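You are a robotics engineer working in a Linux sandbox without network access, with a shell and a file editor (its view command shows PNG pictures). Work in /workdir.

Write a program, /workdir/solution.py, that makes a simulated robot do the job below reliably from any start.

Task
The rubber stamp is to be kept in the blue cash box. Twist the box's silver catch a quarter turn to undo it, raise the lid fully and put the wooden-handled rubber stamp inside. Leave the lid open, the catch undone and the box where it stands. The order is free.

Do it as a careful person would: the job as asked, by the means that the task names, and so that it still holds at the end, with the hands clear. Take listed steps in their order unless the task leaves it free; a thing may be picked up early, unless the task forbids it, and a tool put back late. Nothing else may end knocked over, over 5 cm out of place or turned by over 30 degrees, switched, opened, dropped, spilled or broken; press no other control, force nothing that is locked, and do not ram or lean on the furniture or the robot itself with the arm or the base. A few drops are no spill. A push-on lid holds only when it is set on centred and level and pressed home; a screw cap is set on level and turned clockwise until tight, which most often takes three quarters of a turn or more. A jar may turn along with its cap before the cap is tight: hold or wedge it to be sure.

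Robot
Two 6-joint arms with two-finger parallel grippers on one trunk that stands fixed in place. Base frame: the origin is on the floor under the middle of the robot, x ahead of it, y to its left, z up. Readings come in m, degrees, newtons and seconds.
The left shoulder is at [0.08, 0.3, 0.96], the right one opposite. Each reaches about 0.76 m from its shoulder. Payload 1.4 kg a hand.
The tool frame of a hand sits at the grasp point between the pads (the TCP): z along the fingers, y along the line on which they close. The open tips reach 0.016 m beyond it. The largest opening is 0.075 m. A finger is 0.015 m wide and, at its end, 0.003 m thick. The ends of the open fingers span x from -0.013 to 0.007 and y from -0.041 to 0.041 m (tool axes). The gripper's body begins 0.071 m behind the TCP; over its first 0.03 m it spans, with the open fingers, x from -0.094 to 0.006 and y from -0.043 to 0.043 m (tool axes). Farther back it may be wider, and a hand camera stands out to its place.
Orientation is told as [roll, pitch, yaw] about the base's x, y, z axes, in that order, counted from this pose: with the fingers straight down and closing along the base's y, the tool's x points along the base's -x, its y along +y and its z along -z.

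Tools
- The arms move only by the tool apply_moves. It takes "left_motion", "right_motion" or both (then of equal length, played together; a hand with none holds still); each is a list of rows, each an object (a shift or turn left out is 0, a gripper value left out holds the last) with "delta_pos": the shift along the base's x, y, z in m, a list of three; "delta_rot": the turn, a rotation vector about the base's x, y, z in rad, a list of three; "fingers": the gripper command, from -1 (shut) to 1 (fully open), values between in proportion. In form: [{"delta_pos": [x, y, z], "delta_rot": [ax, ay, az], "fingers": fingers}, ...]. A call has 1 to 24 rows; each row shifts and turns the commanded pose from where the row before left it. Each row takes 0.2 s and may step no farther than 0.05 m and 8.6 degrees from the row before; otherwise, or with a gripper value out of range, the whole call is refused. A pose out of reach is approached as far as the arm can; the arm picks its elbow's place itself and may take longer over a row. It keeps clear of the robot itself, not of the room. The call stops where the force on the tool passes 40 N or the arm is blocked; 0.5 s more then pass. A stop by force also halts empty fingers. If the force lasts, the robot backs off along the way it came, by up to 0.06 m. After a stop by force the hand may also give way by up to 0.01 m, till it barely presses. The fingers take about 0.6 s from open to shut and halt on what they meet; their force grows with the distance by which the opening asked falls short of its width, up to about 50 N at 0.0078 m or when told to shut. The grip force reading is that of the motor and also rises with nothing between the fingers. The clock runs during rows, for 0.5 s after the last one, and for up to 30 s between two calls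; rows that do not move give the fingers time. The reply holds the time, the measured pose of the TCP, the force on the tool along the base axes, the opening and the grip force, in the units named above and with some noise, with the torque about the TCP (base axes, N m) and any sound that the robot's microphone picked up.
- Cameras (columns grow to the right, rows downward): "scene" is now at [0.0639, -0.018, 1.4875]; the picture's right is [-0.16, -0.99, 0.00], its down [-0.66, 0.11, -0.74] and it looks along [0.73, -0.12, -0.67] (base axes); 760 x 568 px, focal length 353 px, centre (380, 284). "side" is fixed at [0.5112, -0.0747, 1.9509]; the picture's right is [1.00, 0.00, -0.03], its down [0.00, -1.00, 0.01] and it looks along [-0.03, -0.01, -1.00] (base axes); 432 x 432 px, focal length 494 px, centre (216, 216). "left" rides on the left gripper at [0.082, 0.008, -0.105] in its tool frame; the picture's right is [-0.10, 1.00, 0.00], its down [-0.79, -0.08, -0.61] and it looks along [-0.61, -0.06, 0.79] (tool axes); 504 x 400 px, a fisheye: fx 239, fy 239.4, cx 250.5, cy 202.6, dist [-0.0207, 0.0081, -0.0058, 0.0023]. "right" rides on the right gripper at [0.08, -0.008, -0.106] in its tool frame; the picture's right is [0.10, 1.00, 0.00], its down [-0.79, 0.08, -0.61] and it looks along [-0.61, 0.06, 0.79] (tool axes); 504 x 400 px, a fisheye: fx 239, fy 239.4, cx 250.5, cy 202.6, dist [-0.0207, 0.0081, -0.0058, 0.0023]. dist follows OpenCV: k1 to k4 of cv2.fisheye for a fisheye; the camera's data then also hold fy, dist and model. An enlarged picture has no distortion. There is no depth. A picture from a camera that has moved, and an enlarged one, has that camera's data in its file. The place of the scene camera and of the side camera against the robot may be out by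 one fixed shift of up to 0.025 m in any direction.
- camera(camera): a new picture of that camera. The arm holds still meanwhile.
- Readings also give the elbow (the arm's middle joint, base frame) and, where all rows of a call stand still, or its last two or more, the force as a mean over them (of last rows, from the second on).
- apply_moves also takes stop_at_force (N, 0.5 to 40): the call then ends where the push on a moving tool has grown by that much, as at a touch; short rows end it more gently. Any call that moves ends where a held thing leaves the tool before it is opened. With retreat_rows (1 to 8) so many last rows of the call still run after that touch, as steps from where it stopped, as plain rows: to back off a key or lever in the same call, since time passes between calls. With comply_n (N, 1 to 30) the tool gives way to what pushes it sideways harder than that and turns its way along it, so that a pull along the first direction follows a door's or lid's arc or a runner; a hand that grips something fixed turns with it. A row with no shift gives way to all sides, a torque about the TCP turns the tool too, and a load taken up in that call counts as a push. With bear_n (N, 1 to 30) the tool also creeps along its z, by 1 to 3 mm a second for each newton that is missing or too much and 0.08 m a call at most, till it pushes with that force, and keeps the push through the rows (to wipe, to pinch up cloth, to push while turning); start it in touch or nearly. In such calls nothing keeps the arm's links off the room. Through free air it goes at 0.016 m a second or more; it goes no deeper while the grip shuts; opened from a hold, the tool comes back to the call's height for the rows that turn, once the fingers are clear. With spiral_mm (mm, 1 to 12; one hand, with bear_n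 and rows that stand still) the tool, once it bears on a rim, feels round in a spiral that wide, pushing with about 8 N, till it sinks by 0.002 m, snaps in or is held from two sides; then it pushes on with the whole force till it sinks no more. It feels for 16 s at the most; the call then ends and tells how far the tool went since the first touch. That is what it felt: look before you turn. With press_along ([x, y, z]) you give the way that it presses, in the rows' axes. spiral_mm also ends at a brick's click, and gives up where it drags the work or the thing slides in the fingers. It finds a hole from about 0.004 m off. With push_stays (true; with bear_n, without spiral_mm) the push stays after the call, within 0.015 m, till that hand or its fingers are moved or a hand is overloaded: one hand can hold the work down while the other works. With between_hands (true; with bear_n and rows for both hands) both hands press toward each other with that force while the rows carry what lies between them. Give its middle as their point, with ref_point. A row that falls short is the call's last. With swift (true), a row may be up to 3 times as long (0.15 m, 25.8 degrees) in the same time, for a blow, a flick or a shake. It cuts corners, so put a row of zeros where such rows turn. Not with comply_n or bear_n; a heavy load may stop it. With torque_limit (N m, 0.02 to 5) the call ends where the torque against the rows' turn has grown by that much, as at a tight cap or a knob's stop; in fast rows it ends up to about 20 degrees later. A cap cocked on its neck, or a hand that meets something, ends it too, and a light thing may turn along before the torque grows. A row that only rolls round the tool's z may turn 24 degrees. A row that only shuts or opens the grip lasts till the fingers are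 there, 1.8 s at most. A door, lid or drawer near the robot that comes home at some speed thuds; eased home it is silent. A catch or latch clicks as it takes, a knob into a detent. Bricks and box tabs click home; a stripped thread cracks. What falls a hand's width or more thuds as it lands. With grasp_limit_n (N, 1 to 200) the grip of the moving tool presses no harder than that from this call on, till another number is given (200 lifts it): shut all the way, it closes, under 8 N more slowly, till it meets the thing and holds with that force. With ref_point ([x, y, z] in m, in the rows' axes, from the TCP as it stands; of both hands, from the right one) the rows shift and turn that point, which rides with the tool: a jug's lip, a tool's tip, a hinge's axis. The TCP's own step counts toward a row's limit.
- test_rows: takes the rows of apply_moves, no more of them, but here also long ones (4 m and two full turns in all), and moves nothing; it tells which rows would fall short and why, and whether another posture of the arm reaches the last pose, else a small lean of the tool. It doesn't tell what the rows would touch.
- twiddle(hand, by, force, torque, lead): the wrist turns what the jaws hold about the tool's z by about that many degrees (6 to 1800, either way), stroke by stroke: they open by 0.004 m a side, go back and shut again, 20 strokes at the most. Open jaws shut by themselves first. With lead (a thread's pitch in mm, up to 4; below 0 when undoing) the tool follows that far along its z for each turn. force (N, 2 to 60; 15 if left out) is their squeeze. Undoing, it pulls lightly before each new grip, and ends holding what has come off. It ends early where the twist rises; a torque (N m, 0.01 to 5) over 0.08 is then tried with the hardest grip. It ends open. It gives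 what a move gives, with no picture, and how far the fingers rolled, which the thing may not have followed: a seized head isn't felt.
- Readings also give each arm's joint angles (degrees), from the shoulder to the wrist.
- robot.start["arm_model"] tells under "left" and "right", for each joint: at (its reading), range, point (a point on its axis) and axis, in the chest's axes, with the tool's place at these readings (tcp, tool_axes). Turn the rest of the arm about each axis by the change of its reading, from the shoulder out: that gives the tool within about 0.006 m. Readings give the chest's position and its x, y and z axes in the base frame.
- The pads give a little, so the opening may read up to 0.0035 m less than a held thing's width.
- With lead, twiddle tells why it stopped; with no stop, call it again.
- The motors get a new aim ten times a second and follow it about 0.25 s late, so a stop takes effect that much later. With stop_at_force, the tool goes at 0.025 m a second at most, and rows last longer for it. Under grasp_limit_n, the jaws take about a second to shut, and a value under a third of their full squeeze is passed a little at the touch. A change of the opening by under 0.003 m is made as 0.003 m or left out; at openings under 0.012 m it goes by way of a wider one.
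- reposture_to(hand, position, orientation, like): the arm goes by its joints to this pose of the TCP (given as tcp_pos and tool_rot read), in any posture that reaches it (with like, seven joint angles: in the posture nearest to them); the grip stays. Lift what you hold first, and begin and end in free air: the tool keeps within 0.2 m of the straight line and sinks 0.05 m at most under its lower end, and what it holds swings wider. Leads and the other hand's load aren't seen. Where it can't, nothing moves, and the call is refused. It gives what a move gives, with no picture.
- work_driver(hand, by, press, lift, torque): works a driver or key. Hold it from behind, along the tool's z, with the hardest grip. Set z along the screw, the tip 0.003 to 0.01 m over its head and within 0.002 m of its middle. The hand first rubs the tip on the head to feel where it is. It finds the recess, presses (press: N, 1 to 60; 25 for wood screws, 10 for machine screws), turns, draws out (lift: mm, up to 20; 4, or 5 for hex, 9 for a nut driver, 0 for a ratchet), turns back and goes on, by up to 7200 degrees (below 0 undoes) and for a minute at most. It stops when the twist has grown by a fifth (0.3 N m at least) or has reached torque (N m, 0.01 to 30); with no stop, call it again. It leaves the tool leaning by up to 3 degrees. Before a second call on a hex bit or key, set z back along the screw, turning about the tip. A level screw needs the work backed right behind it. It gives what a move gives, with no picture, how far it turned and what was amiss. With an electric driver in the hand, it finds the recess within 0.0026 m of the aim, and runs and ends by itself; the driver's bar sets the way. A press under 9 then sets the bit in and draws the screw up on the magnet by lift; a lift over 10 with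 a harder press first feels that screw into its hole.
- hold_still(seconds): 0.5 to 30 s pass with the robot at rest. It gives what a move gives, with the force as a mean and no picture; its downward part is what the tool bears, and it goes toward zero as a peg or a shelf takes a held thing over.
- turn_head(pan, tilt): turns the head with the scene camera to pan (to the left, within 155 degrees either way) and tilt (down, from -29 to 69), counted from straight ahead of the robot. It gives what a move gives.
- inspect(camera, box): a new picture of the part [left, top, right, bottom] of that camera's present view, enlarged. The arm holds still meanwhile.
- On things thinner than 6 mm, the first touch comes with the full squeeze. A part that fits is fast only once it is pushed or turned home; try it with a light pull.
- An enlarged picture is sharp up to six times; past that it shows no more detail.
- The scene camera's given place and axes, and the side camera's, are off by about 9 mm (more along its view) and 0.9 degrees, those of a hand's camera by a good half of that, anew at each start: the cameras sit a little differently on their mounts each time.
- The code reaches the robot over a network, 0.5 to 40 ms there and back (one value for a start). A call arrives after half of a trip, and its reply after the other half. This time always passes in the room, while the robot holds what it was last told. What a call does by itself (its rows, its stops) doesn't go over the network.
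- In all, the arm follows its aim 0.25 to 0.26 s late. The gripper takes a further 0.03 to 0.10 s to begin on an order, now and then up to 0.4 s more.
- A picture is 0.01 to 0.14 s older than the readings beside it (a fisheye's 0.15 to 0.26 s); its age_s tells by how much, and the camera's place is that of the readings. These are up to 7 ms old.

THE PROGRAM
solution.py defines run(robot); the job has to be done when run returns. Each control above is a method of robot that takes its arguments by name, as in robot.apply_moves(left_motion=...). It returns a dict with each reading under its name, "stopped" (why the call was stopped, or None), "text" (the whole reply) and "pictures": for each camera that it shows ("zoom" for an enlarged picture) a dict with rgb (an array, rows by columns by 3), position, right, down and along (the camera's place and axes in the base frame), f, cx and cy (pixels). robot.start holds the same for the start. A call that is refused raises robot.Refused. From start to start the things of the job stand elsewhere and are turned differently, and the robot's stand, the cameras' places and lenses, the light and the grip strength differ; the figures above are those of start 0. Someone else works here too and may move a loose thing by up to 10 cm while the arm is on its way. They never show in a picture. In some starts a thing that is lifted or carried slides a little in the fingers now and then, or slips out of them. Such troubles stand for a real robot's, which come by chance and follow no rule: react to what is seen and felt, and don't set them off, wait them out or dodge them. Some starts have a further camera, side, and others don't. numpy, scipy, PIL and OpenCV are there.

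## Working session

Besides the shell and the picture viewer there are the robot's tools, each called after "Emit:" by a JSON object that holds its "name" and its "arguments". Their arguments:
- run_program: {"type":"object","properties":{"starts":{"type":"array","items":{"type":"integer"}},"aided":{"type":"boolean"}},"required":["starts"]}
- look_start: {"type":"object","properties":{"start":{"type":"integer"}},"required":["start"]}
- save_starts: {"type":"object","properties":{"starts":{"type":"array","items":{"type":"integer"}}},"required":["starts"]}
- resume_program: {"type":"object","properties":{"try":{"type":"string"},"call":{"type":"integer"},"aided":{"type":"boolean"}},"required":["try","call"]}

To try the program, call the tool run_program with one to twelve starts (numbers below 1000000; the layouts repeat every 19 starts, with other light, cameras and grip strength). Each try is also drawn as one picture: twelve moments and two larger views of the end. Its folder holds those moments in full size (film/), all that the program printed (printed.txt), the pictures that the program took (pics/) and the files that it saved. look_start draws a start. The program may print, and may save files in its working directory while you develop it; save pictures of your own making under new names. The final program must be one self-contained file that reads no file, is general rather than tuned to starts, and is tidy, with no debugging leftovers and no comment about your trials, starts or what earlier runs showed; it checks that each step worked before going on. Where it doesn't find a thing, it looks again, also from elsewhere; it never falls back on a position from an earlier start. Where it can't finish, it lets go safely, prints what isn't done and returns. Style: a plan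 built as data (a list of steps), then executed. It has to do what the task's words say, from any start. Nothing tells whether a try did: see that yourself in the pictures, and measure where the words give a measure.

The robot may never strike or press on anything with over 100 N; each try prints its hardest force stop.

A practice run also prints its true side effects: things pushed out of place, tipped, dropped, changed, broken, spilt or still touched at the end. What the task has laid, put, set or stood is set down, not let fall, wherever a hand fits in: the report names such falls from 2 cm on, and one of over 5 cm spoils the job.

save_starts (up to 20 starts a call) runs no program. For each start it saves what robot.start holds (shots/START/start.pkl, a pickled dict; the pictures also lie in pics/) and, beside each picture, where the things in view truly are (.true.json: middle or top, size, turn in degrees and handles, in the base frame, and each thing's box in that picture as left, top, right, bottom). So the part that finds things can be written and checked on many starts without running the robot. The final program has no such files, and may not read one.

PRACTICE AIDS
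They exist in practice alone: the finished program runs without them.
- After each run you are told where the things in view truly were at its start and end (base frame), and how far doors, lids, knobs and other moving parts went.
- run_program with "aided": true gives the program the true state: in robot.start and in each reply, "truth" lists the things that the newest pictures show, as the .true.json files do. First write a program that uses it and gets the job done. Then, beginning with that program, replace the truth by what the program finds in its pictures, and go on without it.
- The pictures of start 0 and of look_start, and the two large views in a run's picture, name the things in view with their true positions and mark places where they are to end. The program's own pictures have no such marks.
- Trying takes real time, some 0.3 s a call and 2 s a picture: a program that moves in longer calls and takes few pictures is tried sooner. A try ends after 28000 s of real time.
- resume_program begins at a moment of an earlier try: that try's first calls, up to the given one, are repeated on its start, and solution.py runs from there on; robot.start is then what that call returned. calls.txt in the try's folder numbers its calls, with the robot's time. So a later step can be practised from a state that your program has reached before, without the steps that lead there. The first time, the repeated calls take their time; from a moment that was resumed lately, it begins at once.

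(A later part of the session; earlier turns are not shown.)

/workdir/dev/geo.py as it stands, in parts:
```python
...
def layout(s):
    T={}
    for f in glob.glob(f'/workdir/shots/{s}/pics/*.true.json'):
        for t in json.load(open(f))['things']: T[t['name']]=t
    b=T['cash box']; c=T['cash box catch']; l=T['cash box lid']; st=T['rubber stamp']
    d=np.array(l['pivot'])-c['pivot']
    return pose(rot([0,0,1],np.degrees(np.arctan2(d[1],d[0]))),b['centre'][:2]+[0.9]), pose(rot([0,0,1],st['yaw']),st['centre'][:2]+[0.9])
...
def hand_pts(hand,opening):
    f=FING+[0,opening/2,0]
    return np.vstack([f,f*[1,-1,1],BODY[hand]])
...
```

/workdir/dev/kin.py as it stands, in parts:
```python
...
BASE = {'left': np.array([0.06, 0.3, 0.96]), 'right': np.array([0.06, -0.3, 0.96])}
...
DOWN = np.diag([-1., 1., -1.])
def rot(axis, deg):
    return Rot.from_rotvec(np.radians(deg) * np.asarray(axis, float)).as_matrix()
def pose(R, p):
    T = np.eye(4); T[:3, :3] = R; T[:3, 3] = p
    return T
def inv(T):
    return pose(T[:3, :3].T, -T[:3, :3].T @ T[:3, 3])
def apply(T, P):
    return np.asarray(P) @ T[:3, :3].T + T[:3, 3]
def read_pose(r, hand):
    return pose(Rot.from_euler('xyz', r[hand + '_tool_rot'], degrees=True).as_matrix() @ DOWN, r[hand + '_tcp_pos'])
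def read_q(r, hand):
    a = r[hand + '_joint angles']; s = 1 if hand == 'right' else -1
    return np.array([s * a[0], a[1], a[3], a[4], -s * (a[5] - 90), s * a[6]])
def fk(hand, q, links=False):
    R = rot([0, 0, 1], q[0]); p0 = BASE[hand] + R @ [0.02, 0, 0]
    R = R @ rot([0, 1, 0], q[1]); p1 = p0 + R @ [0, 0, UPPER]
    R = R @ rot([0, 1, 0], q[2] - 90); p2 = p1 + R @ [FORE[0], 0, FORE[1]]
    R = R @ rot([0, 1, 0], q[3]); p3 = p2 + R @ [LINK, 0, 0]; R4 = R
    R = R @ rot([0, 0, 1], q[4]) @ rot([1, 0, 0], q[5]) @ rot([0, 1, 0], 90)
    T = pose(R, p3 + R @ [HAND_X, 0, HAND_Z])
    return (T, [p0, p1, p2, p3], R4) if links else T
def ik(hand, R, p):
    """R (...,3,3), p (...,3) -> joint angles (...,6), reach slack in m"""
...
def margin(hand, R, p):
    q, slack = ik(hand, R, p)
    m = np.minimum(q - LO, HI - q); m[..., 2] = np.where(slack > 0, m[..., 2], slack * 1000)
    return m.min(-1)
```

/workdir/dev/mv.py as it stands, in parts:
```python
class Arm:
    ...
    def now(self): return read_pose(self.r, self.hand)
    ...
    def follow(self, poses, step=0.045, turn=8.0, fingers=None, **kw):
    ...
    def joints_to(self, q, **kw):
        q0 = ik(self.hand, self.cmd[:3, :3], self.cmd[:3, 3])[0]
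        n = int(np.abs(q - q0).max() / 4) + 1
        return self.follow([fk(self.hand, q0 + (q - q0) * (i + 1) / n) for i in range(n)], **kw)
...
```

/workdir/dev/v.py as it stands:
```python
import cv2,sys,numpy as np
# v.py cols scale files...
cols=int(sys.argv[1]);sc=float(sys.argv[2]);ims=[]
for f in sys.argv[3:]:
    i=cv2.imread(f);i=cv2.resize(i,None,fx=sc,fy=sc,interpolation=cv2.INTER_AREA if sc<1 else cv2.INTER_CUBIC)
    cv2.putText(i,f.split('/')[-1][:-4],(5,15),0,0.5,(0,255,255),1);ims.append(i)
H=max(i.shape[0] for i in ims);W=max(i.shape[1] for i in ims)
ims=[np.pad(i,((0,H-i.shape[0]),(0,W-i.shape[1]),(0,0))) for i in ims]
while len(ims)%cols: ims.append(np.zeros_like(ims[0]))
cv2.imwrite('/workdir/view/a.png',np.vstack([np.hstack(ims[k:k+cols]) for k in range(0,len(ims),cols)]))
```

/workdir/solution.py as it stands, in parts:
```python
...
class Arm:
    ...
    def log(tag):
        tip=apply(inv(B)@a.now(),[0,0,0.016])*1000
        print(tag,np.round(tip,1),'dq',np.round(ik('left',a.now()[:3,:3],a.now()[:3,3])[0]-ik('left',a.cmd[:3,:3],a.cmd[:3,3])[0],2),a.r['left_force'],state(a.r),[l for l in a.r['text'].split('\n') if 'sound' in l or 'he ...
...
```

```bash
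cd /workdir/dev; cat ../runs/007*/printed.txt; python3 v.py 4 0.8 $(ls ../runs/007*/pics/*left.png | tail -4)
```

```text
h [-151.4  -11.8  101.6] dq [ 0.21  0.74  0.37  0.38 -0.43  0.42] [-0.9, 1.1, -2.5] [0.0, -0.0, [0.591, 0.09, 0.927]] []
h [-118.6  -15.    63.2] dq [-0.23 -0.34 -0.97  0.91  0.3  -0.32] [-1.4, -0.3, 0.8] [0.0, -0.0, [0.591, 0.09, 0.927]] []
[-106, -12, 37] [-106.1  -11.6   37.7] dq [-0.19 -0.59 -0.72  0.9   0.27 -0.29] [-5.2, 2.8, -1.0] [0.0, -0.0, [0.591, 0.09, 0.927]] []
-9 [-105.4  -10.2   35.3] dq [-0.26 -0.11 -0.95  0.75  0.25 -0.39] [6.0, -3.4, 1.7] [0.0, -0.0, [0.591, 0.09, 0.927]] []
-6 [-105.6  -10.6   32.9] dq [-0.46  0.38 -1.19  0.52 -0.08 -0.31] [0.7, -3.6, 0.8] [0.0, -0.0, [0.591, 0.09, 0.927]] []
-3 [-105.5  -10.8   32.3] dq [-0.65  0.52 -1.19  0.04 -0.34 -0.34] [3.6, -4.8, 1.7] [0.0, -0.0, [0.591, 0.09, 0.927]] []
0 [-105.4  -10.8   32.3] dq [-0.79  0.55 -1.15 -0.4  -0.66 -0.41] [2.8, -4.9, 2.4] [0.0, -0.0, [0.591, 0.09, 0.927]] []
3 [-105.4  -10.8   32.3] dq [-0.92  0.66 -1.26 -0.7  -1.05 -0.5 ] [3.7, -6.7, 0.9] [0.0, -0.0, [0.591, 0.09, 0.927]] []
6 [-105.4  -10.9   32.2] dq [-1.01  0.83 -1.45 -0.91 -1.56 -0.51] [4.2, -5.6, 1.6] [0.0, -0.0, [0.591, 0.09, 0.927]] []
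9 [-105.4  -10.9   32.2] dq [-1.2   0.81 -1.27 -1.52 -1.81 -0.59] [3.4, -6.8, 1.4] [0.0, -0.0, [0.591, 0.09, 0.927]] []
12 [-105.2  -10.9   32.4] dq [-1.24  0.79 -1.2  -2.01 -2.4  -0.58] [3.7, -7.1, 1.6] [0.0, -0.0, [0.591, 0.09, 0.927]] []
15 [-105.6   -8.4   32.8] dq [-1.21  0.67 -1.1  -2.07 -2.74 -0.54] [4.2, -6.5, 0.4] [0.0, -0.0, [0.591, 0.091, 0.927]] []
15 [-105.8   -8.7   32.6] dq [-0.93  0.23 -0.4  -2.42 -2.86 -0.28] [-0.8, -2.7, -0.8] [0.0, -0.0, [0.591, 0.091, 0.927]] []
0 [-105.8   -8.7   32.5] dq [-0.93  0.17 -0.96 -1.79 -2.86 -0.28] [1.3, -5.1, 0.9] [0.0, -0.0, [0.591, 0.091, 0.927]] []
1 [-105.7   -8.7   32.3] dq [-0.93  0.11 -1.52 -1.18 -2.86 -0.28] [2.9, -5.5, 3.5] [0.0, -0.0, [0.591, 0.091, 0.927]] []
2 [-105.8   -8.9   32.1] dq [-0.92 -0.02 -1.96 -0.67 -2.95 -0.26] [3.5, -6.1, 4.9] [0.0, -0.0, [0.591, 0.091, 0.927]] []
3 [-105.7   -9.    31.7] dq [-0.93 -0.3  -2.04 -0.56 -2.95 -0.25] [3.2, -6.3, 5.4] [0.0, -0.0, [0.591, 0.091, 0.927]] []
4 [-105.1   -9.4   30.7] dq [-1.01 -0.54 -1.98 -0.75 -2.71 -0.25] [5.3, -7.2, 6.5] [0.0, -0.0, [0.591, 0.091, 0.927]] []
h [-130.1    5.6   71.4] dq [ 0.22  0.98  0.15 -0.02 -0.5   0.34] [0.0, 1.3, -3.1] [15.4, -0.0, [0.591, 0.092, 0.927]] []
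```

View /workdir/view/a.png

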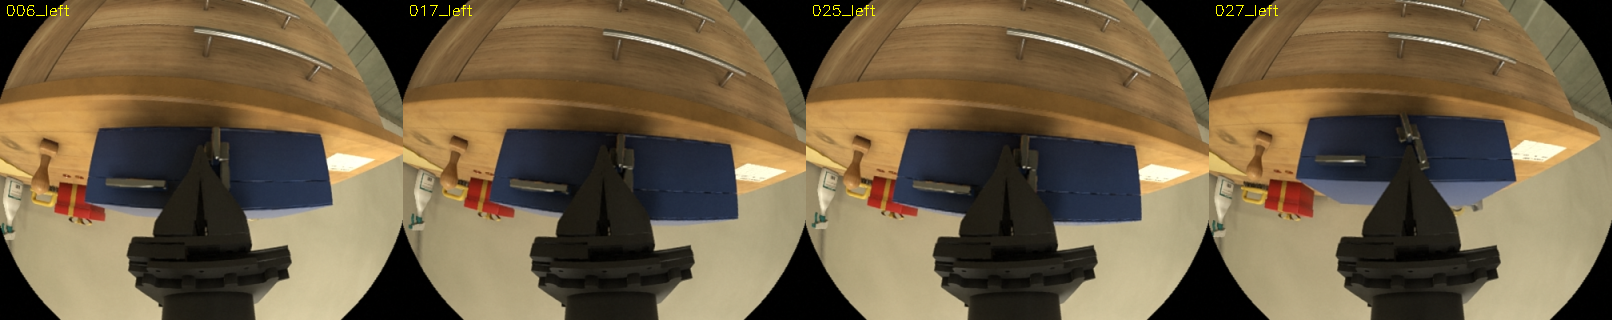

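```bash
cd /workdir/dev; cat > t5.py <<'E'
import pickle
def boxpose(r):
    T={t['name']:t for t in r['truth']}
    b=T['cash box']; c=T['cash box catch']; l=T['cash box lid']
    d=np.array(l['pivot'])-c['pivot']
    return pose(rot([0,0,1],np.degrees(np.arctan2(d[1],d[0]))),b['centre'][:2]+[b['foot_top_z'][0]])
def run(robot):
    B=boxpose(robot.start); rng=np.random.default_rng(1); log=[];pics=[]
    for h in ('left','right'):
        a = Arm(robot, h); H=hand_pts(h,0.075)[::5]
        cam0=robot.start['pictures'][h]; C=inv(a.cmd)@pose(np.stack([cam0['right'],cam0['down'],cam0['along']],1),cam0['position'])
        a.follow([pose(a.cmd[:3,:3], a.cmd[:3,3]+[0,0,0.11])])
        home=ik(h,a.cmd[:3,:3],a.cmd[:3,3])[0]
        def rec(tag): log.append((h,tag,ik(h,a.cmd[:3,:3],a.cmd[:3,3])[0],read_q(a.r,h),a.now(),a.r[h+'_force'],a.r[h+'_ft_torque'],a.r['clock']))
        def low(q):
            P=apply(fk(h,q),H); return P[:,2].min()
        q=home
        for k in range(7):
            while 1:
                q2=rng.uniform([-40,10,25,-60,-60,-110],[40,75,100,80,60,110]);T=fk(h,q2);Cw=T@C
                d=apply(B,[0,0,0.05])-Cw[:3,3]
                if not 1.02<T[2,3]<1.12 or T[0,3]<0.4 or np.linalg.norm(d)>0.33 or d@Cw[:3,2]/np.linalg.norm(d)<0.88: continue
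                if (T[1,3] if h=='left' else -T[1,3])<-0.08: continue
                if low(q2)>1.015 and min(low(q+(q2-q)*t) for t in np.linspace(0,1,15))>0.99: break
            q=q2; a.joints_to(q,fingers=1 if k%2==0 else -1); rec('big')
            pics.append((h,robot.camera(camera=h)['pictures'][h],a.now(),read_q(a.r,h),a.r[h+'_opening']))
            if k<2: pics.append((h,robot.inspect(camera=h,box=[160,130,350,280])['pictures']['zoom'],a.now(),read_q(a.r,h),a.r[h+'_opening']))
            a.r=robot.hold_still(seconds=2); rec('hold')
            for j in range(9):
                qq=q+rng.normal(size=6)*[0.7,0.9,1.2,1.5,1.5,1.5]
                if j%3==2: qq=last+rng.normal(size=6)*0.3
                last=qq;a.joints_to(qq); rec('small')
            a.joints_to(q); rec('small')
        a.joints_to(home)
    pickle.dump((B,log,pics),open('o.pkl','wb'))
E
(cat kin.py; tail -n +2 geo.py; cat mv.py t5.py) > ../solution.py
```

```text
(no output)
```

Emit:
{"name": "run_program", "arguments": {"starts": [6,2,13], "aided": true}}

```text
start 6: the simulator could not run this start; take another

start 2: the simulator could not run this start; take another

start 13: the simulator could not run this start; take another
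```

```bash
cd /workdir; ls runs; ls -la runs/008* ; cat runs/008*/printed.txt; cat runs/008*/calls.txt | tail -5; free -m; ps aux --sort=-%mem | head -5
```

```text
002_start6
003_start6
004_start6
005_start0
006_start6
007_start6
008_start13
008_start2
008_start6
runs/008_start13:
total 28
drwxr-xr-x  4 agent agent 4096 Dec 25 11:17 .
drwxr-xr-x 11 agent agent 4096 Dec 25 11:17 ..
drwxr-xr-x  2 agent agent 4096 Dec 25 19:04 .link
drwxr-xr-x  2 agent agent 4096 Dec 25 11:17 pics
-rw-r--r--  1 agent agent    0 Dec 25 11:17 printed.txt
-rw-r--r--  1 agent agent 8837 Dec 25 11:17 solution.py

runs/008_start2:
total 28
drwxr-xr-x  4 agent agent 4096 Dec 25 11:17 .
drwxr-xr-x 11 agent agent 4096 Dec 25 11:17 ..
drwxr-xr-x  2 agent agent 4096 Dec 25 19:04 .link
drwxr-xr-x  2 agent agent 4096 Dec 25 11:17 pics
-rw-r--r--  1 agent agent    0 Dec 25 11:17 printed.txt
-rw-r--r--  1 agent agent 8837 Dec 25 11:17 solution.py

runs/008_start6:
total 28
drwxr-xr-x  4 agent agent 4096 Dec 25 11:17 .
drwxr-xr-x 11 agent agent 4096 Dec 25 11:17 ..
drwxr-xr-x  2 agent agent 4096 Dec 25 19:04 .link
drwxr-xr-x  2 agent agent 4096 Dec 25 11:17 pics
-rw-r--r--  1 agent agent    0 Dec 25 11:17 printed.txt
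-rw-r--r--  1 agent agent 8837 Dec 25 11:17 solution.py
               total        used        free      shared  buff/cache   available
Mem:            3984         283        3689          13         227        3701
Swap:              0           0           0
USER       PID %CPU %MEM    VSZ   RSS TTY      STAT START   TIME COMMAND
root         1  0.1  0.3  64700 12800 ?        S<Ll 10:52   0:57 /process_api --firecracker-init --addr 0.0.0.0:2024 --max-ws-buffer-size 32768 --block-local-connections --log-vsock-port 5002 --control-vsock-port 5001 --listen-vsock-port 2024 --tcp-readiness-only --auth-required
agent      445  0.0  0.1   5772  4704 ?        Ss   10:52   0:00 bash /dev/fd/3
agent     1637  0.0  0.1   7112  4228 ?        R    19:04   0:00 ps aux --sort=-%memcat: 'runs/008*/calls.txt': No such file or directory
```

```bash
cd /workdir/dev; ls ../runs/008_start6/pics; cat > chk.py <<'E'
from geo import *
import pickle,time
rng=np.random.default_rng(1)
for s in (6,2):
  B,S=layout(s);st=pickle.load(open(f'../shots/{s}/start.pkl','rb'))
  h='left';H=hand_pts(h,0.075)[::5];T0=read_pose(st,h);cam0=st['pictures'][h];C=inv(T0)@pose(np.stack([cam0['right'],cam0['down'],cam0['along']],1),cam0['position'])
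  T0[2,3]+=0.11;print('lowest hand point at the raised home pose',apply(T0,H)[:,2].min())
E
timeout 60 python3 chk.py
```

```text
000_left.json
000_left.png
000_right.json
000_right.png
000_scene.json
000_scene.png
000_side.json
000_side.png
lowest hand point at the raised home pose 0.9795810588710793
lowest hand point at the raised home pose 0.9791860930868634
```

```bash
cd /workdir/dev; cat > dog.py <<'E'
import os as _os, threading as _th
def _bark():
    import faulthandler, sys
    print('WATCHDOG', flush=True); faulthandler.dump_traceback(file=sys.stdout); _os._exit(3)
_t = _th.Timer(DOG_SECONDS, _bark); _t.daemon = True; _t.start()
E
cat > mock.py <<'E'
"""Kinematic stand-in for dry runs: perfect tracking, start pictures only."""
import sys,pickle,json,glob,runpy,os,numpy as np
sys.path.insert(0,'/workdir/dev')
from kin import *
class Mock:
    class Refused(Exception): pass
    def __init__(s,n):
        s.start=pickle.load(open(f'/workdir/shots/{n}/start.pkl','rb'));T={}
        for f in glob.glob(f'/workdir/shots/{n}/pics/*.true.json'):
            for t in json.load(open(f))['things']: T[t['name']]=t
        s.start['truth']=list(T.values());s.r=dict(s.start);s.n=0
    def apply_moves(s,**k):
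        s.n+=1;s.r=dict(s.r)
        for h in BASE:
            T=read_pose(s.r,h);rows=k.get(h+'_motion',[]);assert len(rows)<=24
            for row in rows:
                T=pose(Rot.from_rotvec(row.get('delta_rot',[0,0,0])).as_matrix()@T[:3,:3],T[:3,3]+row.get('delta_pos',[0,0,0]))
                if 'fingers' in row: s.r[h+'_opening']=(row['fingers']+1)*0.0375
            s.r[h+'_tcp_pos']=T[:3,3].tolist();s.r[h+'_tool_rot']=Rot.from_matrix(T[:3,:3]@DOWN).as_euler('xyz',degrees=True).tolist()
            q=ik(h,T[:3,:3],T[:3,3])[0];g=1 if h=='right' else -1
            s.r[h+'_joint angles']=[g*q[0],q[1],0,q[2],q[3],90-g*q[4],g*q[5]]
        return s.r
    def hold_still(s,**k): return s.r
    def camera(s,camera): s.n+=1;return s.r
    def inspect(s,camera,box): s.n+=1;return dict(s.r,pictures={'zoom':s.start['pictures'][camera]})
if __name__=='__main__':
    os.chdir('/tmp')
    for n in sys.argv[1:]:
        m=Mock(int(n));runpy.run_path('/workdir/solution.py')['run'](m);print('mock ok',n,m.n,'calls')
E
python3 - <<'E'
s=open('t5.py').read()
s=s.replace("while 1:","for attempt in range(6000):").replace(">0.99: break\n",">0.975: break\n            else: break\n").replace("low(q+(q2-q)*t) for t in np.linspace(0,1,15))>0.975","low(q+(q2-q)*t) for t in np.linspace(0.2,1,15))>1.0").replace("range(7)","range(6)")
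open('t5.py','w').write(s)
E
(echo "DOG_SECONDS=420"; cat dog.py kin.py; tail -n +2 geo.py; cat mv.py t5.py) > ../solution.py; time timeout 200 python3 mock.py 6 2
```

```text
mock ok 6 4 calls
mock ok 2 4 calls
real	0m1.782s
user	0m1.956s
sys	0m0.032s
```

```bash
cd /workdir/dev; python3 - <<'E'
s=open('t5.py').read()
old=s[s.index("            for attempt in range(6000)"):s.index("            q=q2;")]
new='''            Rs=Rot.random(20000,random_state=k).as_matrix();ps=apply(B,rng.uniform([-0.16,-0.16,0.12],[0.16,0.16,0.17],(20000,3)))
            d=apply(B,[0,0,0.05])-ps-Rs@C[:3,3];cs=np.sum(d*(Rs@C[:3,2]),1)/np.linalg.norm(d,axis=1)
            ok=np.where((margin(h,Rs,ps)>8)&(cs>0.88)&(ps[:,1]*(1 if h=='left' else -1)>-0.08))[0]
            for i in ok[:300]:
                q2=ik(h,Rs[i],ps[i])[0]
                if low(q2)>1.005 and min(low(q+(q2-q)*t) for t in np.linspace(0.3,1,10))>0.998: break
            else: print('none',len(ok)); continue
'''
open('t5.py','w').write(s.replace(old,new))
E
(echo "DOG_SECONDS=420"; cat dog.py kin.py; tail -n +2 geo.py; cat mv.py t5.py) > ../solution.py; time timeout 200 python3 mock.py 6 2 13
```

```text
none 373
none 366
none 371
none 403
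none 366
none 383
none 195
none 195
none 197
none 249
none 215
none 210
mock ok 6 4 calls
none 372
none 342
none 348
none 377
none 386
none 346
none 255
none 229
none 268
none 250
none 272
none 259
mock ok 2 4 calls
none 224
none 217
none 241
none 243
none 238
none 265
none 169
none 206
none 177
none 189
none 183
none 206
mock ok 13 4 calls
real	0m3.584s
user	0m3.722s
sys	0m0.058s
```

```bash
cd /workdir/dev; sed -i "s/else: print('none',len(ok)); continue/else: print('none',len(ok),low(q),low(q2),[round(low(q+(q2-q)*t),3) for t in np.linspace(0.3,1,10)]); continue/" t5.py; (echo "DOG_SECONDS=420"; cat dog.py kin.py; tail -n +2 geo.py; cat mv.py t5.py) > ../solution.py; timeout 100 python3 mock.py 6 | cut -c1-250 | head -5; grep -n "pose(a.cmd" t5.py
```

```text
none 373 0.9795810588710794 1.0243743366745541 [np.float64(0.961), np.float64(0.961), np.float64(0.963), np.float64(0.967), np.float64(0.973), np.float64(0.981), np.float64(0.99), np.float64(1.001), np.float64(1.012), np.float64(1.024)]
none 366 0.9795810588710794 1.0166965897537925 [np.float64(0.978), np.float64(0.98), np.float64(0.982), np.float64(0.985), np.float64(0.988), np.float64(0.993), np.float64(0.998), np.float64(1.003), np.float64(1.01), np.float64(1.017)]
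none 371 0.9795810588710794 1.005398344026487 [np.float64(0.978), np.float64(0.979), np.float64(0.98), np.float64(0.982), np.float64(0.985), np.float64(0.988), np.float64(0.992), np.float64(0.996), np.float64(1.0), np.float64(1.005)]
none 403 0.9795810588710794 1.0077504847091208 [np.float64(0.973), np.float64(0.973), np.float64(0.973), np.float64(0.975), np.float64(0.978), np.float64(0.981), np.float64(0.987), np.float64(0.993), np.float64(1.0), np.float64(1.008)]
none 366 0.9795810588710794 1.0316341748079632 [np.float64(0.982), np.float64(0.985), np.float64(0.989), np.float64(0.995), np.float64(1.0), np.float64(1.006), np.float64(1.011), np.float64(1.017), np.float64(1.024), np.float64(1.032)]
12:        a.follow([pose(a.cmd[:3,:3], a.cmd[:3,3]+[0,0,0.11])])
```

```bash
cd /workdir/dev; sed -i "s/        home=ik(h,a.cmd\[:3,:3\],a.cmd\[:3,3\])\[0\]/        home=np.array([0,5,80,55,0,0.]); a.joints_to(home)/" t5.py; (echo "DOG_SECONDS=420"; cat dog.py kin.py; tail -n +2 geo.py; cat mv.py t5.py) > ../solution.py; timeout 100 python3 mock.py 6 2 13 | cut -c1-150; python3 -c "
from kin import *
print(fk('left',[0,5,80,55,0,0]))"
```

```text
mock ok 6 159 calls
mock ok 2 158 calls
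mock ok 13 157 calls
[[-0.76604444  0.          0.64278761  0.46260338]
 [ 0.          1.          0.          0.3       ]
 [-0.64278761  0.         -0.76604444  1.0917571 ]
 [ 0.          0.          0.          1.        ]]
```

Emit:
{"name": "run_program", "arguments": {"starts": [6,2,13], "aided": true}}

```text
start 6: the program ran to its end; ended at 195 s after 171 calls; force stops 0; side effects: none; picture: runs/009_start6/film.png
truly, at the start (base frame, m): cash box catch middle [0.495, 0.079, 0.937], turned to 0.0 degrees (shut 0.0, open 90.0); cash box lid middle [0.587, 0.087, 0.976], turned to -0.0 degrees (shut 0.0, open 105.0); rubber stamp middle [0.584, -0.161, 0.939], turned 138.0 degrees; cash box middle [0.591, 0.09, 0.927], turned 8.0 degrees; stock card middle [0.57, 0.34, 0.9], turned -90.0 degrees; top side drawer unit drawer middle [0.712, 0.15, 0.773], slid to 0.0 (shut 0.0, open 0.475); ink pad middle [0.76, 0.25, 0.908], turned 0.0 degrees; coin middle [0.78, -0.24, 0.901], turned 60.0 degrees; coin middle [0.78, -0.2, 0.901], turned 30.0 degrees; coin middle [0.78, -0.16, 0.901], turned 0.0 degrees; microfibre cloth middle [0.701, -0.579, 0.903], its own corners [[0.531, -0.745, 0.903], [0.855, -0.747, 0.904], [0.863, -0.424, 0.903], [0.54, -0.422, 0.905]], 100% lying open; second side drawer unit drawer middle [0.712, 0.15, 0.619], slid to 0.0 (shut 0.0, open 0.475); side cupboard door middle [0.515, -0.452, 0.485], turned to 0.0 degrees (shut 0.0, open 108.0)
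truly, at the end (base frame, m): cash box catch middle [0.495, 0.079, 0.937], turned to 0.0 degrees (shut 0.0, open 90.0); cash box lid middle [0.587, 0.087, 0.976], turned to -0.0 degrees (shut 0.0, open 105.0); rubber stamp middle [0.584, -0.161, 0.939], turned 138.0 degrees; cash box middle [0.591, 0.09, 0.927], turned 8.0 degrees; stock card middle [0.57, 0.34, 0.9], turned -90.0 degrees; ink pad middle [0.76, 0.25, 0.908], turned 0.0 degrees; coin middle [0.78, -0.24, 0.901], turned 60.0 degrees; coin middle [0.78, -0.2, 0.901], turned 30.0 degrees; coin middle [0.78, -0.16, 0.901], turned 0.0 degrees; microfibre cloth middle [0.701, -0.579, 0.903], its own corners [[0.531, -0.745, 0.903], [0.855, -0.747, 0.904], [0.863, -0.424, 0.903], [0.54, -0.422, 0.905]], 100% lying open; top side drawer unit drawer middle [0.712, 0.15, 0.773], slid to 0.0 (shut 0.0, open 0.475)
truly, parts that move: cash box catch turns from 0 (shut) to 90 (open) degrees: 0 at the start, 0 to 0 on the way, 0 at the end; cash box lid turns from 0 (shut) to 105 (open) degrees: -0 at the start, -0 to -0 on the way, -0 at the end; top side drawer unit drawer slides from 0 (shut) to 475 (open) mm: 0 at the start, 0 to 0 on the way, 0 at the end; second side drawer unit drawer slides from 0 (shut) to 475 (open) mm: 0 at the start, 0 to 0 on the way, 0 at the end; side cupboard door turns from 0 (shut) to 108 (open) degrees: 0 at the start, 0 to 0 on the way, 0 at the end; stapler arm turns from 0 (shut) to 9 (open) degrees: -0 at the start, -0 to -0 on the way, -0 at the end

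start 2: the program ran to its end; ended at 187 s after 170 calls; force stops 0; side effects: none; picture: runs/009_start2/film.png
truly, at the start (base frame, m): cash box catch middle [0.687, 0.049, 0.937], turned to 0.0 degrees (shut 0.0, open 90.0); cash box lid middle [0.595, 0.063, 0.976], turned to -0.0 degrees (shut 0.0, open 105.0); rubber stamp middle [0.803, -0.102, 0.939], turned -62.0 degrees; cash box middle [0.591, 0.061, 0.927], turned 174.0 degrees; stock card middle [0.57, 0.34, 0.9], turned -90.0 degrees; top side drawer unit drawer middle [0.712, 0.15, 0.773], slid to 0.0 (shut 0.0, open 0.475); ink pad middle [0.76, 0.25, 0.908], turned 0.0 degrees; coin middle [0.78, -0.24, 0.901], turned 60.0 degrees; coin middle [0.78, -0.2, 0.901], turned 30.0 degrees; coin middle [0.78, -0.16, 0.901], turned 0.0 degrees; microfibre cloth middle [0.701, -0.579, 0.903], its own corners [[0.531, -0.745, 0.903], [0.855, -0.747, 0.904], [0.863, -0.424, 0.903], [0.54, -0.422, 0.905]], 100% lying open; second side drawer unit drawer middle [0.712, 0.15, 0.619], slid to 0.0 (shut 0.0, open 0.475); side cupboard door middle [0.515, -0.452, 0.485], turned to 0.0 degrees (shut 0.0, open 108.0)
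truly, at the end (base frame, m): cash box catch middle [0.687, 0.049, 0.937], turned to 0.0 degrees (shut 0.0, open 90.0); cash box lid middle [0.595, 0.063, 0.976], turned to -0.0 degrees (shut 0.0, open 105.0); rubber stamp middle [0.803, -0.102, 0.939], turned -62.0 degrees; cash box middle [0.591, 0.061, 0.927], turned 174.0 degrees; stock card middle [0.57, 0.34, 0.9], turned -90.0 degrees; ink pad middle [0.76, 0.25, 0.908], turned 0.0 degrees; coin middle [0.78, -0.24, 0.901], turned 60.0 degrees; coin middle [0.78, -0.2, 0.901], turned 30.0 degrees; coin middle [0.78, -0.16, 0.901], turned 0.0 degrees; microfibre cloth middle [0.701, -0.579, 0.903], its own corners [[0.531, -0.745, 0.903], [0.855, -0.747, 0.904], [0.863, -0.424, 0.903], [0.54, -0.422, 0.905]], 100% lying open; top side drawer unit drawer middle [0.712, 0.15, 0.773], slid to 0.0 (shut 0.0, open 0.475)
truly, parts that move: cash box catch turns from 0 (shut) to 90 (open) degrees: 0 at the start, 0 to 0 on the way, 0 at the end; cash box lid turns from 0 (shut) to 105 (open) degrees: -0 at the start, -0 to -0 on the way, -0 at the end; top side drawer unit drawer slides from 0 (shut) to 475 (open) mm: 0 at the start, 0 to 0 on the way, 0 at the end; second side drawer unit drawer slides from 0 (shut) to 475 (open) mm: 0 at the start, 0 to 0 on the way, 0 at the end; side cupboard door turns from 0 (shut) to 108 (open) degrees: 0 at the start, 0 to 0 on the way, 0 at the end; stapler arm turns from 0 (shut) to 9 (open) degrees: -0 at the start, -0 to -0 on the way, -0 at the end

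start 13: the program ran to its end; ended at 195 s after 169 calls; force stops 0; side effects: none; picture: runs/009_start13/film.png
truly, at the start (base frame, m): cash box catch middle [0.685, 0.117, 0.937], turned to 0.0 degrees (shut 0.0, open 90.0); cash box lid middle [0.669, 0.025, 0.976], turned to -0.0 degrees (shut 0.0, open 105.0); rubber stamp middle [0.709, -0.156, 0.939], turned 102.0 degrees; cash box middle [0.671, 0.021, 0.927], turned -97.0 degrees; stock card middle [0.57, 0.39, 0.9], turned -90.0 degrees; top side drawer unit drawer middle [0.712, 0.2, 0.773], slid to 0.0 (shut 0.0, open 0.475); ink pad middle [0.76, 0.3, 0.908], turned 0.0 degrees; microfibre cloth middle [0.701, -0.529, 0.903], its own corners [[0.531, -0.695, 0.903], [0.855, -0.697, 0.904], [0.863, -0.374, 0.903], [0.54, -0.372, 0.905]], 100% lying open; coin middle [0.78, -0.19, 0.901], turned 60.0 degrees; coin middle [0.78, -0.15, 0.901], turned 30.0 degrees; second side drawer unit drawer middle [0.712, 0.2, 0.619], slid to 0.0 (shut 0.0, open 0.475); coin middle [0.78, -0.11, 0.901], turned 0.0 degrees; side cupboard door middle [0.515, -0.402, 0.485], turned to 0.0 degrees (shut 0.0, open 108.0)
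truly, at the end (base frame, m): cash box catch middle [0.685, 0.117, 0.937], turned to 0.0 degrees (shut 0.0, open 90.0); cash box lid middle [0.669, 0.025, 0.976], turned to -0.0 degrees (shut 0.0, open 105.0); rubber stamp middle [0.709, -0.156, 0.939], turned 102.0 degrees; cash box middle [0.671, 0.021, 0.927], turned -97.0 degrees; stock card middle [0.57, 0.39, 0.9], turned -90.0 degrees; ink pad middle [0.76, 0.3, 0.908], turned 0.0 degrees; microfibre cloth middle [0.701, -0.529, 0.903], its own corners [[0.531, -0.695, 0.903], [0.855, -0.697, 0.904], [0.863, -0.374, 0.903], [0.54, -0.372, 0.905]], 100% lying open; coin middle [0.78, -0.19, 0.901], turned 60.0 degrees; coin middle [0.78, -0.15, 0.901], turned 30.0 degrees; coin middle [0.78, -0.11, 0.901], turned 0.0 degrees; top side drawer unit drawer middle [0.712, 0.2, 0.773], slid to 0.0 (shut 0.0, open 0.475)
truly, parts that move: cash box catch turns from 0 (shut) to 90 (open) degrees: 0 at the start, 0 to 0 on the way, 0 at the end; cash box lid turns from 0 (shut) to 105 (open) degrees: -0 at the start, -0 to -0 on the way, -0 at the end; top side drawer unit drawer slides from 0 (shut) to 475 (open) mm: 0 at the start, 0 to 0 on the way, 0 at the end; second side drawer unit drawer slides from 0 (shut) to 475 (open) mm: 0 at the start, 0 to 0 on the way, 0 at the end; side cupboard door turns from 0 (shut) to 108 (open) degrees: 0 at the start, 0 to 0 on the way, 0 at the end; stapler arm turns from 0 (shut) to 9 (open) degrees: -0 at the start, -0 to -0 on the way, -0 at the end
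```

```bash
cd /workdir/dev; cat > fric.py <<'E'
from kin import *
import pickle,cv2
from scipy.optimize import least_squares
np.set_printoptions(precision=2,suppress=True,linewidth=200)
W,Hh=260,200
canvas=np.full((Hh*3,W*6,3),255,np.uint8)
for k,s in enumerate((6,2,13)):
    B,log,pics=pickle.load(open(f'../runs/009_start{s}/o.pkl','rb'))
    for h in BASE:
        L=[l for l in log if l[0]==h]
        qc=np.array([l[2] for l in L]);qm=np.array([l[3] for l in L]);qi=np.array([ik(h,l[4][:3,:3],l[4][:3,3])[0] for l in L]);qm=(qm+qi)/2;tag=np.array([l[1] for l in L])
        d=qm-qc; mv=np.diff(qm,axis=0,prepend=qm[:1]); sm=tag=='small'
        up=np.array([np.median(d[sm&(mv[:,j]>0.3),j]) for j in range(6)]);dn=np.array([np.median(d[sm&(mv[:,j]<-0.3),j]) for j in range(6)])
        print(s,h,'delta',(dn-up)/2,'bias',(dn+up)/2,'hold creep',np.abs(mv[tag=='hold']).mean(0))
        for j in range(6):
            for i in np.where(sm)[0]:
                x=qc[i,j]-qm[i-1,j];y=mv[i,j]
                cv2.circle(canvas,(int(j*W+W/2+np.clip(x,-3.2,3.2)*40),int(k*Hh+Hh/2-np.clip(y-x,-1.6,1.6)*60)),2,(255,0,0) if h=='left' else (0,0,255),-1)
            cv2.line(canvas,(j*W,k*Hh+Hh//2),(j*W+W,k*Hh+Hh//2),(0,0,0));cv2.line(canvas,(j*W+W//2,k*Hh),(j*W+W//2,k*Hh+Hh),(0,0,0))
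cv2.imwrite('../view/a.png',canvas)
E
python3 fric.py
```

```text
6 left delta [0.18 0.51 0.15 0.22 0.27 0.18] bias [-0.01 -0.02 -0.04  0.22  0.03 -0.02] hold creep [0.03 0.02 0.04 0.02 0.02 0.02]
6 right delta [0.2  0.74 0.14 0.17 0.26 0.27] bias [ 0.06  0.19  0.08 -0.16 -0.08  0.06] hold creep [0.02 0.02 0.06 0.04 0.04 0.01]
2 left delta [0.16 0.59 0.33 0.19 0.32 0.28] bias [-0.04 -0.02  0.26 -0.05  0.03 -0.07] hold creep [0.05 0.01 0.05 0.06 0.02 0.05]
2 right delta [0.17 0.56 0.13 0.16 0.27 0.28] bias [-0.06  0.19  0.09  0.07 -0.06 -0.05] hold creep [0.02 0.03 0.06 0.04 0.04 0.04]
13 left delta [0.24 0.65 0.07 0.17 0.22 0.21] bias [-0.02 -0.04  0.13 -0.07  0.05  0.05] hold creep [0.03 0.06 0.22 0.05 0.04 0.06]
13 right delta [0.23 0.9  0.21 0.35 0.35 0.23] bias [-0.09  0.27 -0.09 -0.01  0.03 -0.13] hold creep [0.03 0.03 0.05 0.05 0.02 0.01]
```

View /workdir/view/a.png

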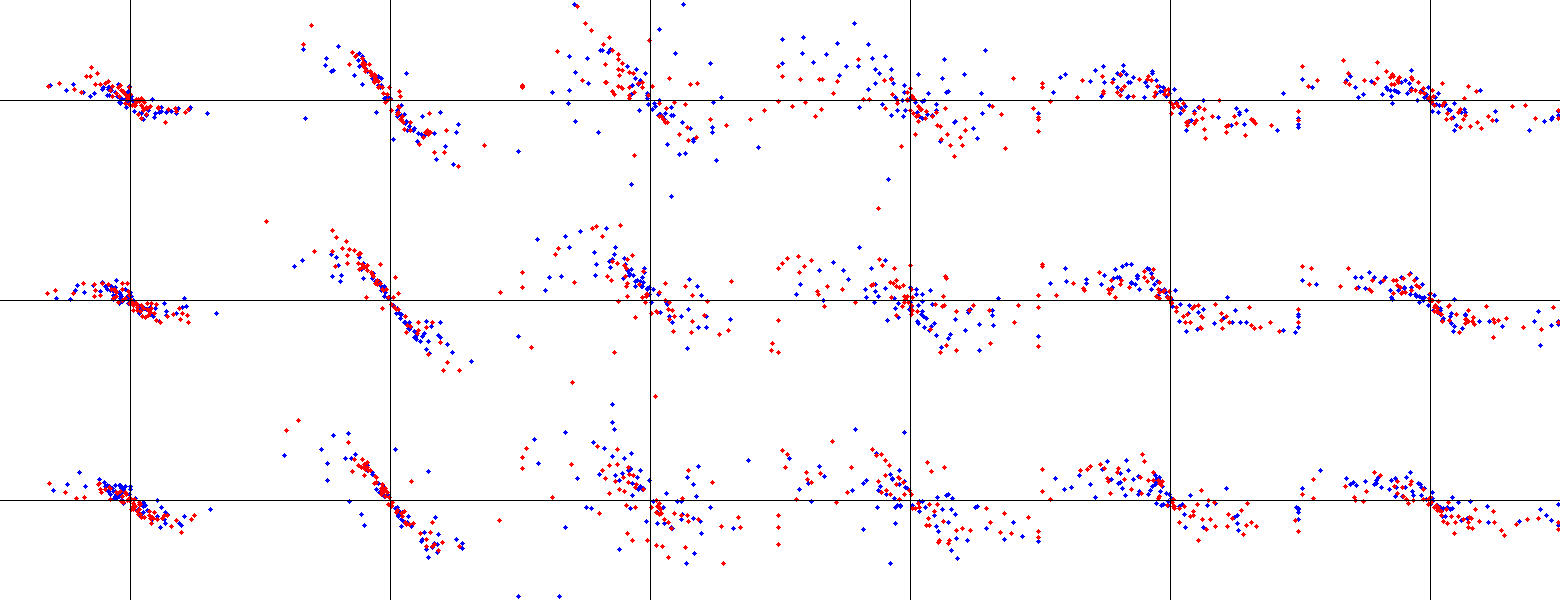

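```bash
cd /workdir/dev; python3 - <<'E'
from kin import *
import pickle
np.set_printoptions(precision=2,suppress=True,linewidth=200,floatmode='fixed',sign=' ')
B,log,pics=pickle.load(open(f'../runs/009_start6/o.pkl','rb'))
h='left';L=[l for l in log if l[0]==h];p=None
for l in L[:36]:
    q=(l[3]+ik(h,l[4][:3,:3],l[4][:3,3])[0])/2
    if l[1]=='big':print('q',q)
    if p is not None: print(l[1][0],'dcmd',(l[2]-pc)[1:4],'dq',(q-p)[1:4],'err',(q-l[2])[1:4],'mm',(l[4][:3,3]-fk(h,l[2])[:3,3])*1000,'t %.1f'%(l[7]-t))
    p=q;pc=l[2];t=l[7]
E
```

```text
q [-15.10  10.98  84.81  47.10 -23.82  44.55]
h dcmd [ 0.00  0.00  0.00] dq [ 0.00  0.00 -0.01] err [-0.51 -0.45  0.60] mm [-1.00  1.88  5.28] t 2.5
s dcmd [ 0.27 -0.48 -1.80] dq [ 0.21 -0.11 -1.78] err [-0.57 -0.07  0.62] mm [-2.62  0.98  3.39] t 0.7
s dcmd [-0.20  1.52  1.29] dq [ 0.13  1.56  0.50] err [-0.25 -0.03 -0.17] mm [-0.34 -1.89  2.55] t 0.8
s dcmd [ 0.43  0.20 -0.28] dq [-0.01  0.22 -0.28] err [-0.69 -0.01 -0.17] mm [-1.22 -1.94  5.38] t 0.7
s dcmd [ 0.97 -1.57  0.93] dq [ 1.12 -0.86  0.72] err [-0.53  0.70 -0.38] mm [-0.94  0.97 -0.30] t 0.7
s dcmd [-1.11 -1.75 -0.80] dq [-0.10 -2.32 -0.14] err [ 0.47  0.12  0.28] mm [-0.16  1.26 -5.49] t 0.7
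s dcmd [-0.02  0.46 -0.58] dq [-0.04  0.03 -0.59] err [ 0.45 -0.31  0.27] mm [ 0.73  0.60 -2.48] t 0.7
s dcmd [ 0.27  0.23  1.42] dq [ 0.02  0.28  0.79] err [ 0.20 -0.26 -0.36] mm [ 1.42 -2.93  1.01] t 0.7
s dcmd [-1.22  1.53 -0.17] dq [-0.93  1.83 -0.02] err [ 0.49  0.04 -0.21] mm [ 1.97  2.14 -3.83] t 0.8
s dcmd [ 0.05 -0.28  0.23] dq [-0.09  0.18  0.19] err [ 0.36  0.51 -0.25] mm [ 0.41  1.74 -5.50] t 0.7
s dcmd [ 0.56  0.14 -0.25] dq [-0.00 -0.01  0.01] err [-0.20  0.35  0.01] mm [-1.20  0.78 -0.72] t 0.7
q [-34.47   8.28  93.82  37.57  20.09  46.82]
b dcmd [-3.82  9.22 -9.53] dq [-3.01  8.21 -8.93] err [ 0.61 -0.65  0.62] mm [ 0.89 -0.73 -2.25] t 3.0
h dcmd [ 0.00  0.00  0.00] dq [ 0.02 -0.01  0.03] err [ 0.63 -0.66  0.64] mm [ 0.79 -0.73 -2.35] t 2.5
s dcmd [-0.02 -0.43  0.50] dq [-0.00 -0.01  0.09] err [ 0.64 -0.24  0.24] mm [ 0.84 -0.92 -3.92] t 0.7
s dcmd [ 0.37  0.78 -0.63] dq [-0.03  0.55 -0.37] err [ 0.25 -0.48  0.50] mm [-0.54 -2.05 -0.07] t 0.7
s dcmd [ 0.44  0.34  0.03] dq [ 0.02  0.44  0.03] err [-0.17 -0.38  0.50] mm [-1.41 -1.81  2.16] t 0.7
s dcmd [-0.78 -0.01  1.47] dq [-0.08  0.04  1.11] err [ 0.53 -0.33  0.13] mm [ 1.63  0.71 -1.36] t 0.7
s dcmd [-1.07 -0.06  0.50] dq [-0.90  0.04  0.36] err [ 0.70 -0.24 -0.00] mm [ 1.11 -1.78 -2.99] t 0.7
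s dcmd [-0.09 -0.11  0.55] dq [-0.13  0.02  0.29] err [ 0.66 -0.11 -0.26] mm [ 1.57 -1.31 -2.94] t 0.7
s dcmd [ 1.36 -0.55 -1.21] dq [ 0.15 -0.20 -0.26] err [-0.55  0.24  0.68] mm [-2.94  2.56  0.28] t 0.9
s dcmd [ 0.57 -1.63 -0.90] dq [ 0.56 -1.41 -1.02] err [-0.56  0.45  0.56] mm [-3.56  1.48 -0.13] t 0.7
s dcmd [-0.55 -0.00 -0.73] dq [ 0.03 -0.37 -0.73] err [ 0.02  0.08  0.56] mm [-1.60  1.19 -1.91] t 0.7
s dcmd [-0.23  1.66  0.42] dq [-0.04  1.12 -0.02] err [ 0.21 -0.45  0.13] mm [ 1.29  0.37  1.85] t 0.7
q [-26.29  35.07  50.16  57.04  21.27  21.31]
b dcmd [ 28.12 -44.82  20.33] dq [ 27.18 -43.86  19.96] err [-0.73  0.51 -0.24] mm [-1.35 -0.24  3.62] t 3.2
h dcmd [ 0.00  0.00  0.00] dq [ 0.02 -0.11  0.04] err [-0.72  0.40 -0.20] mm [-1.25 -0.04  3.92] t 2.5
s dcmd [ 0.55  0.84  0.70] dq [ 1.06 -0.31  1.03] err [-0.20 -0.75  0.13] mm [ 0.50 -2.67  5.37] t 0.7
s dcmd [-0.50  0.92 -1.96] dq [ 0.08  0.66 -1.33] err [ 0.38 -1.01  0.75] mm [ 0.94  3.01  2.26] t 0.7
s dcmd [ 0.64 -0.27 -0.63] dq [ 0.14 -0.17 -0.11] err [-0.12 -0.91  1.27] mm [-1.72  3.54  4.70] t 0.7
s dcmd [ 0.17 -2.19  0.81] dq [ 0.20 -1.81 -0.11] err [-0.08 -0.53  0.35] mm [ 0.55  2.35  3.76] t 0.7
s dcmd [-0.86  2.19  2.15] dq [-0.21  1.93  1.91] err [ 0.56 -0.79  0.11] mm [ 1.53 -2.07 -0.28] t 0.7
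s dcmd [ 0.24 -0.39  0.32] dq [ 0.05  0.17  0.62] err [ 0.37 -0.23  0.42] mm [-0.84 -0.77 -2.18] t 0.7
s dcmd [ 0.32  0.65 -0.20] dq [ 0.01 -0.02  0.10] err [ 0.06 -0.90  0.72] mm [ 0.01  1.69  3.66] t 0.9
s dcmd [-0.16 -1.17 -2.75] dq [ 0.13 -0.44 -2.47] err [ 0.35 -0.17  1.00] mm [-1.74  2.11 -4.32] t 0.9
s dcmd [-0.10  0.15  0.25] dq [-0.05  0.05 -0.31] err [ 0.40 -0.27  0.45] mm [-0.58 -1.10 -3.11] t 0.7
s dcmd [-0.29 -0.73  1.31] dq [ 0.03 -1.87  1.54] err [ 0.72 -1.41  0.68] mm [ 2.15  1.56  1.42] t 0.8
```

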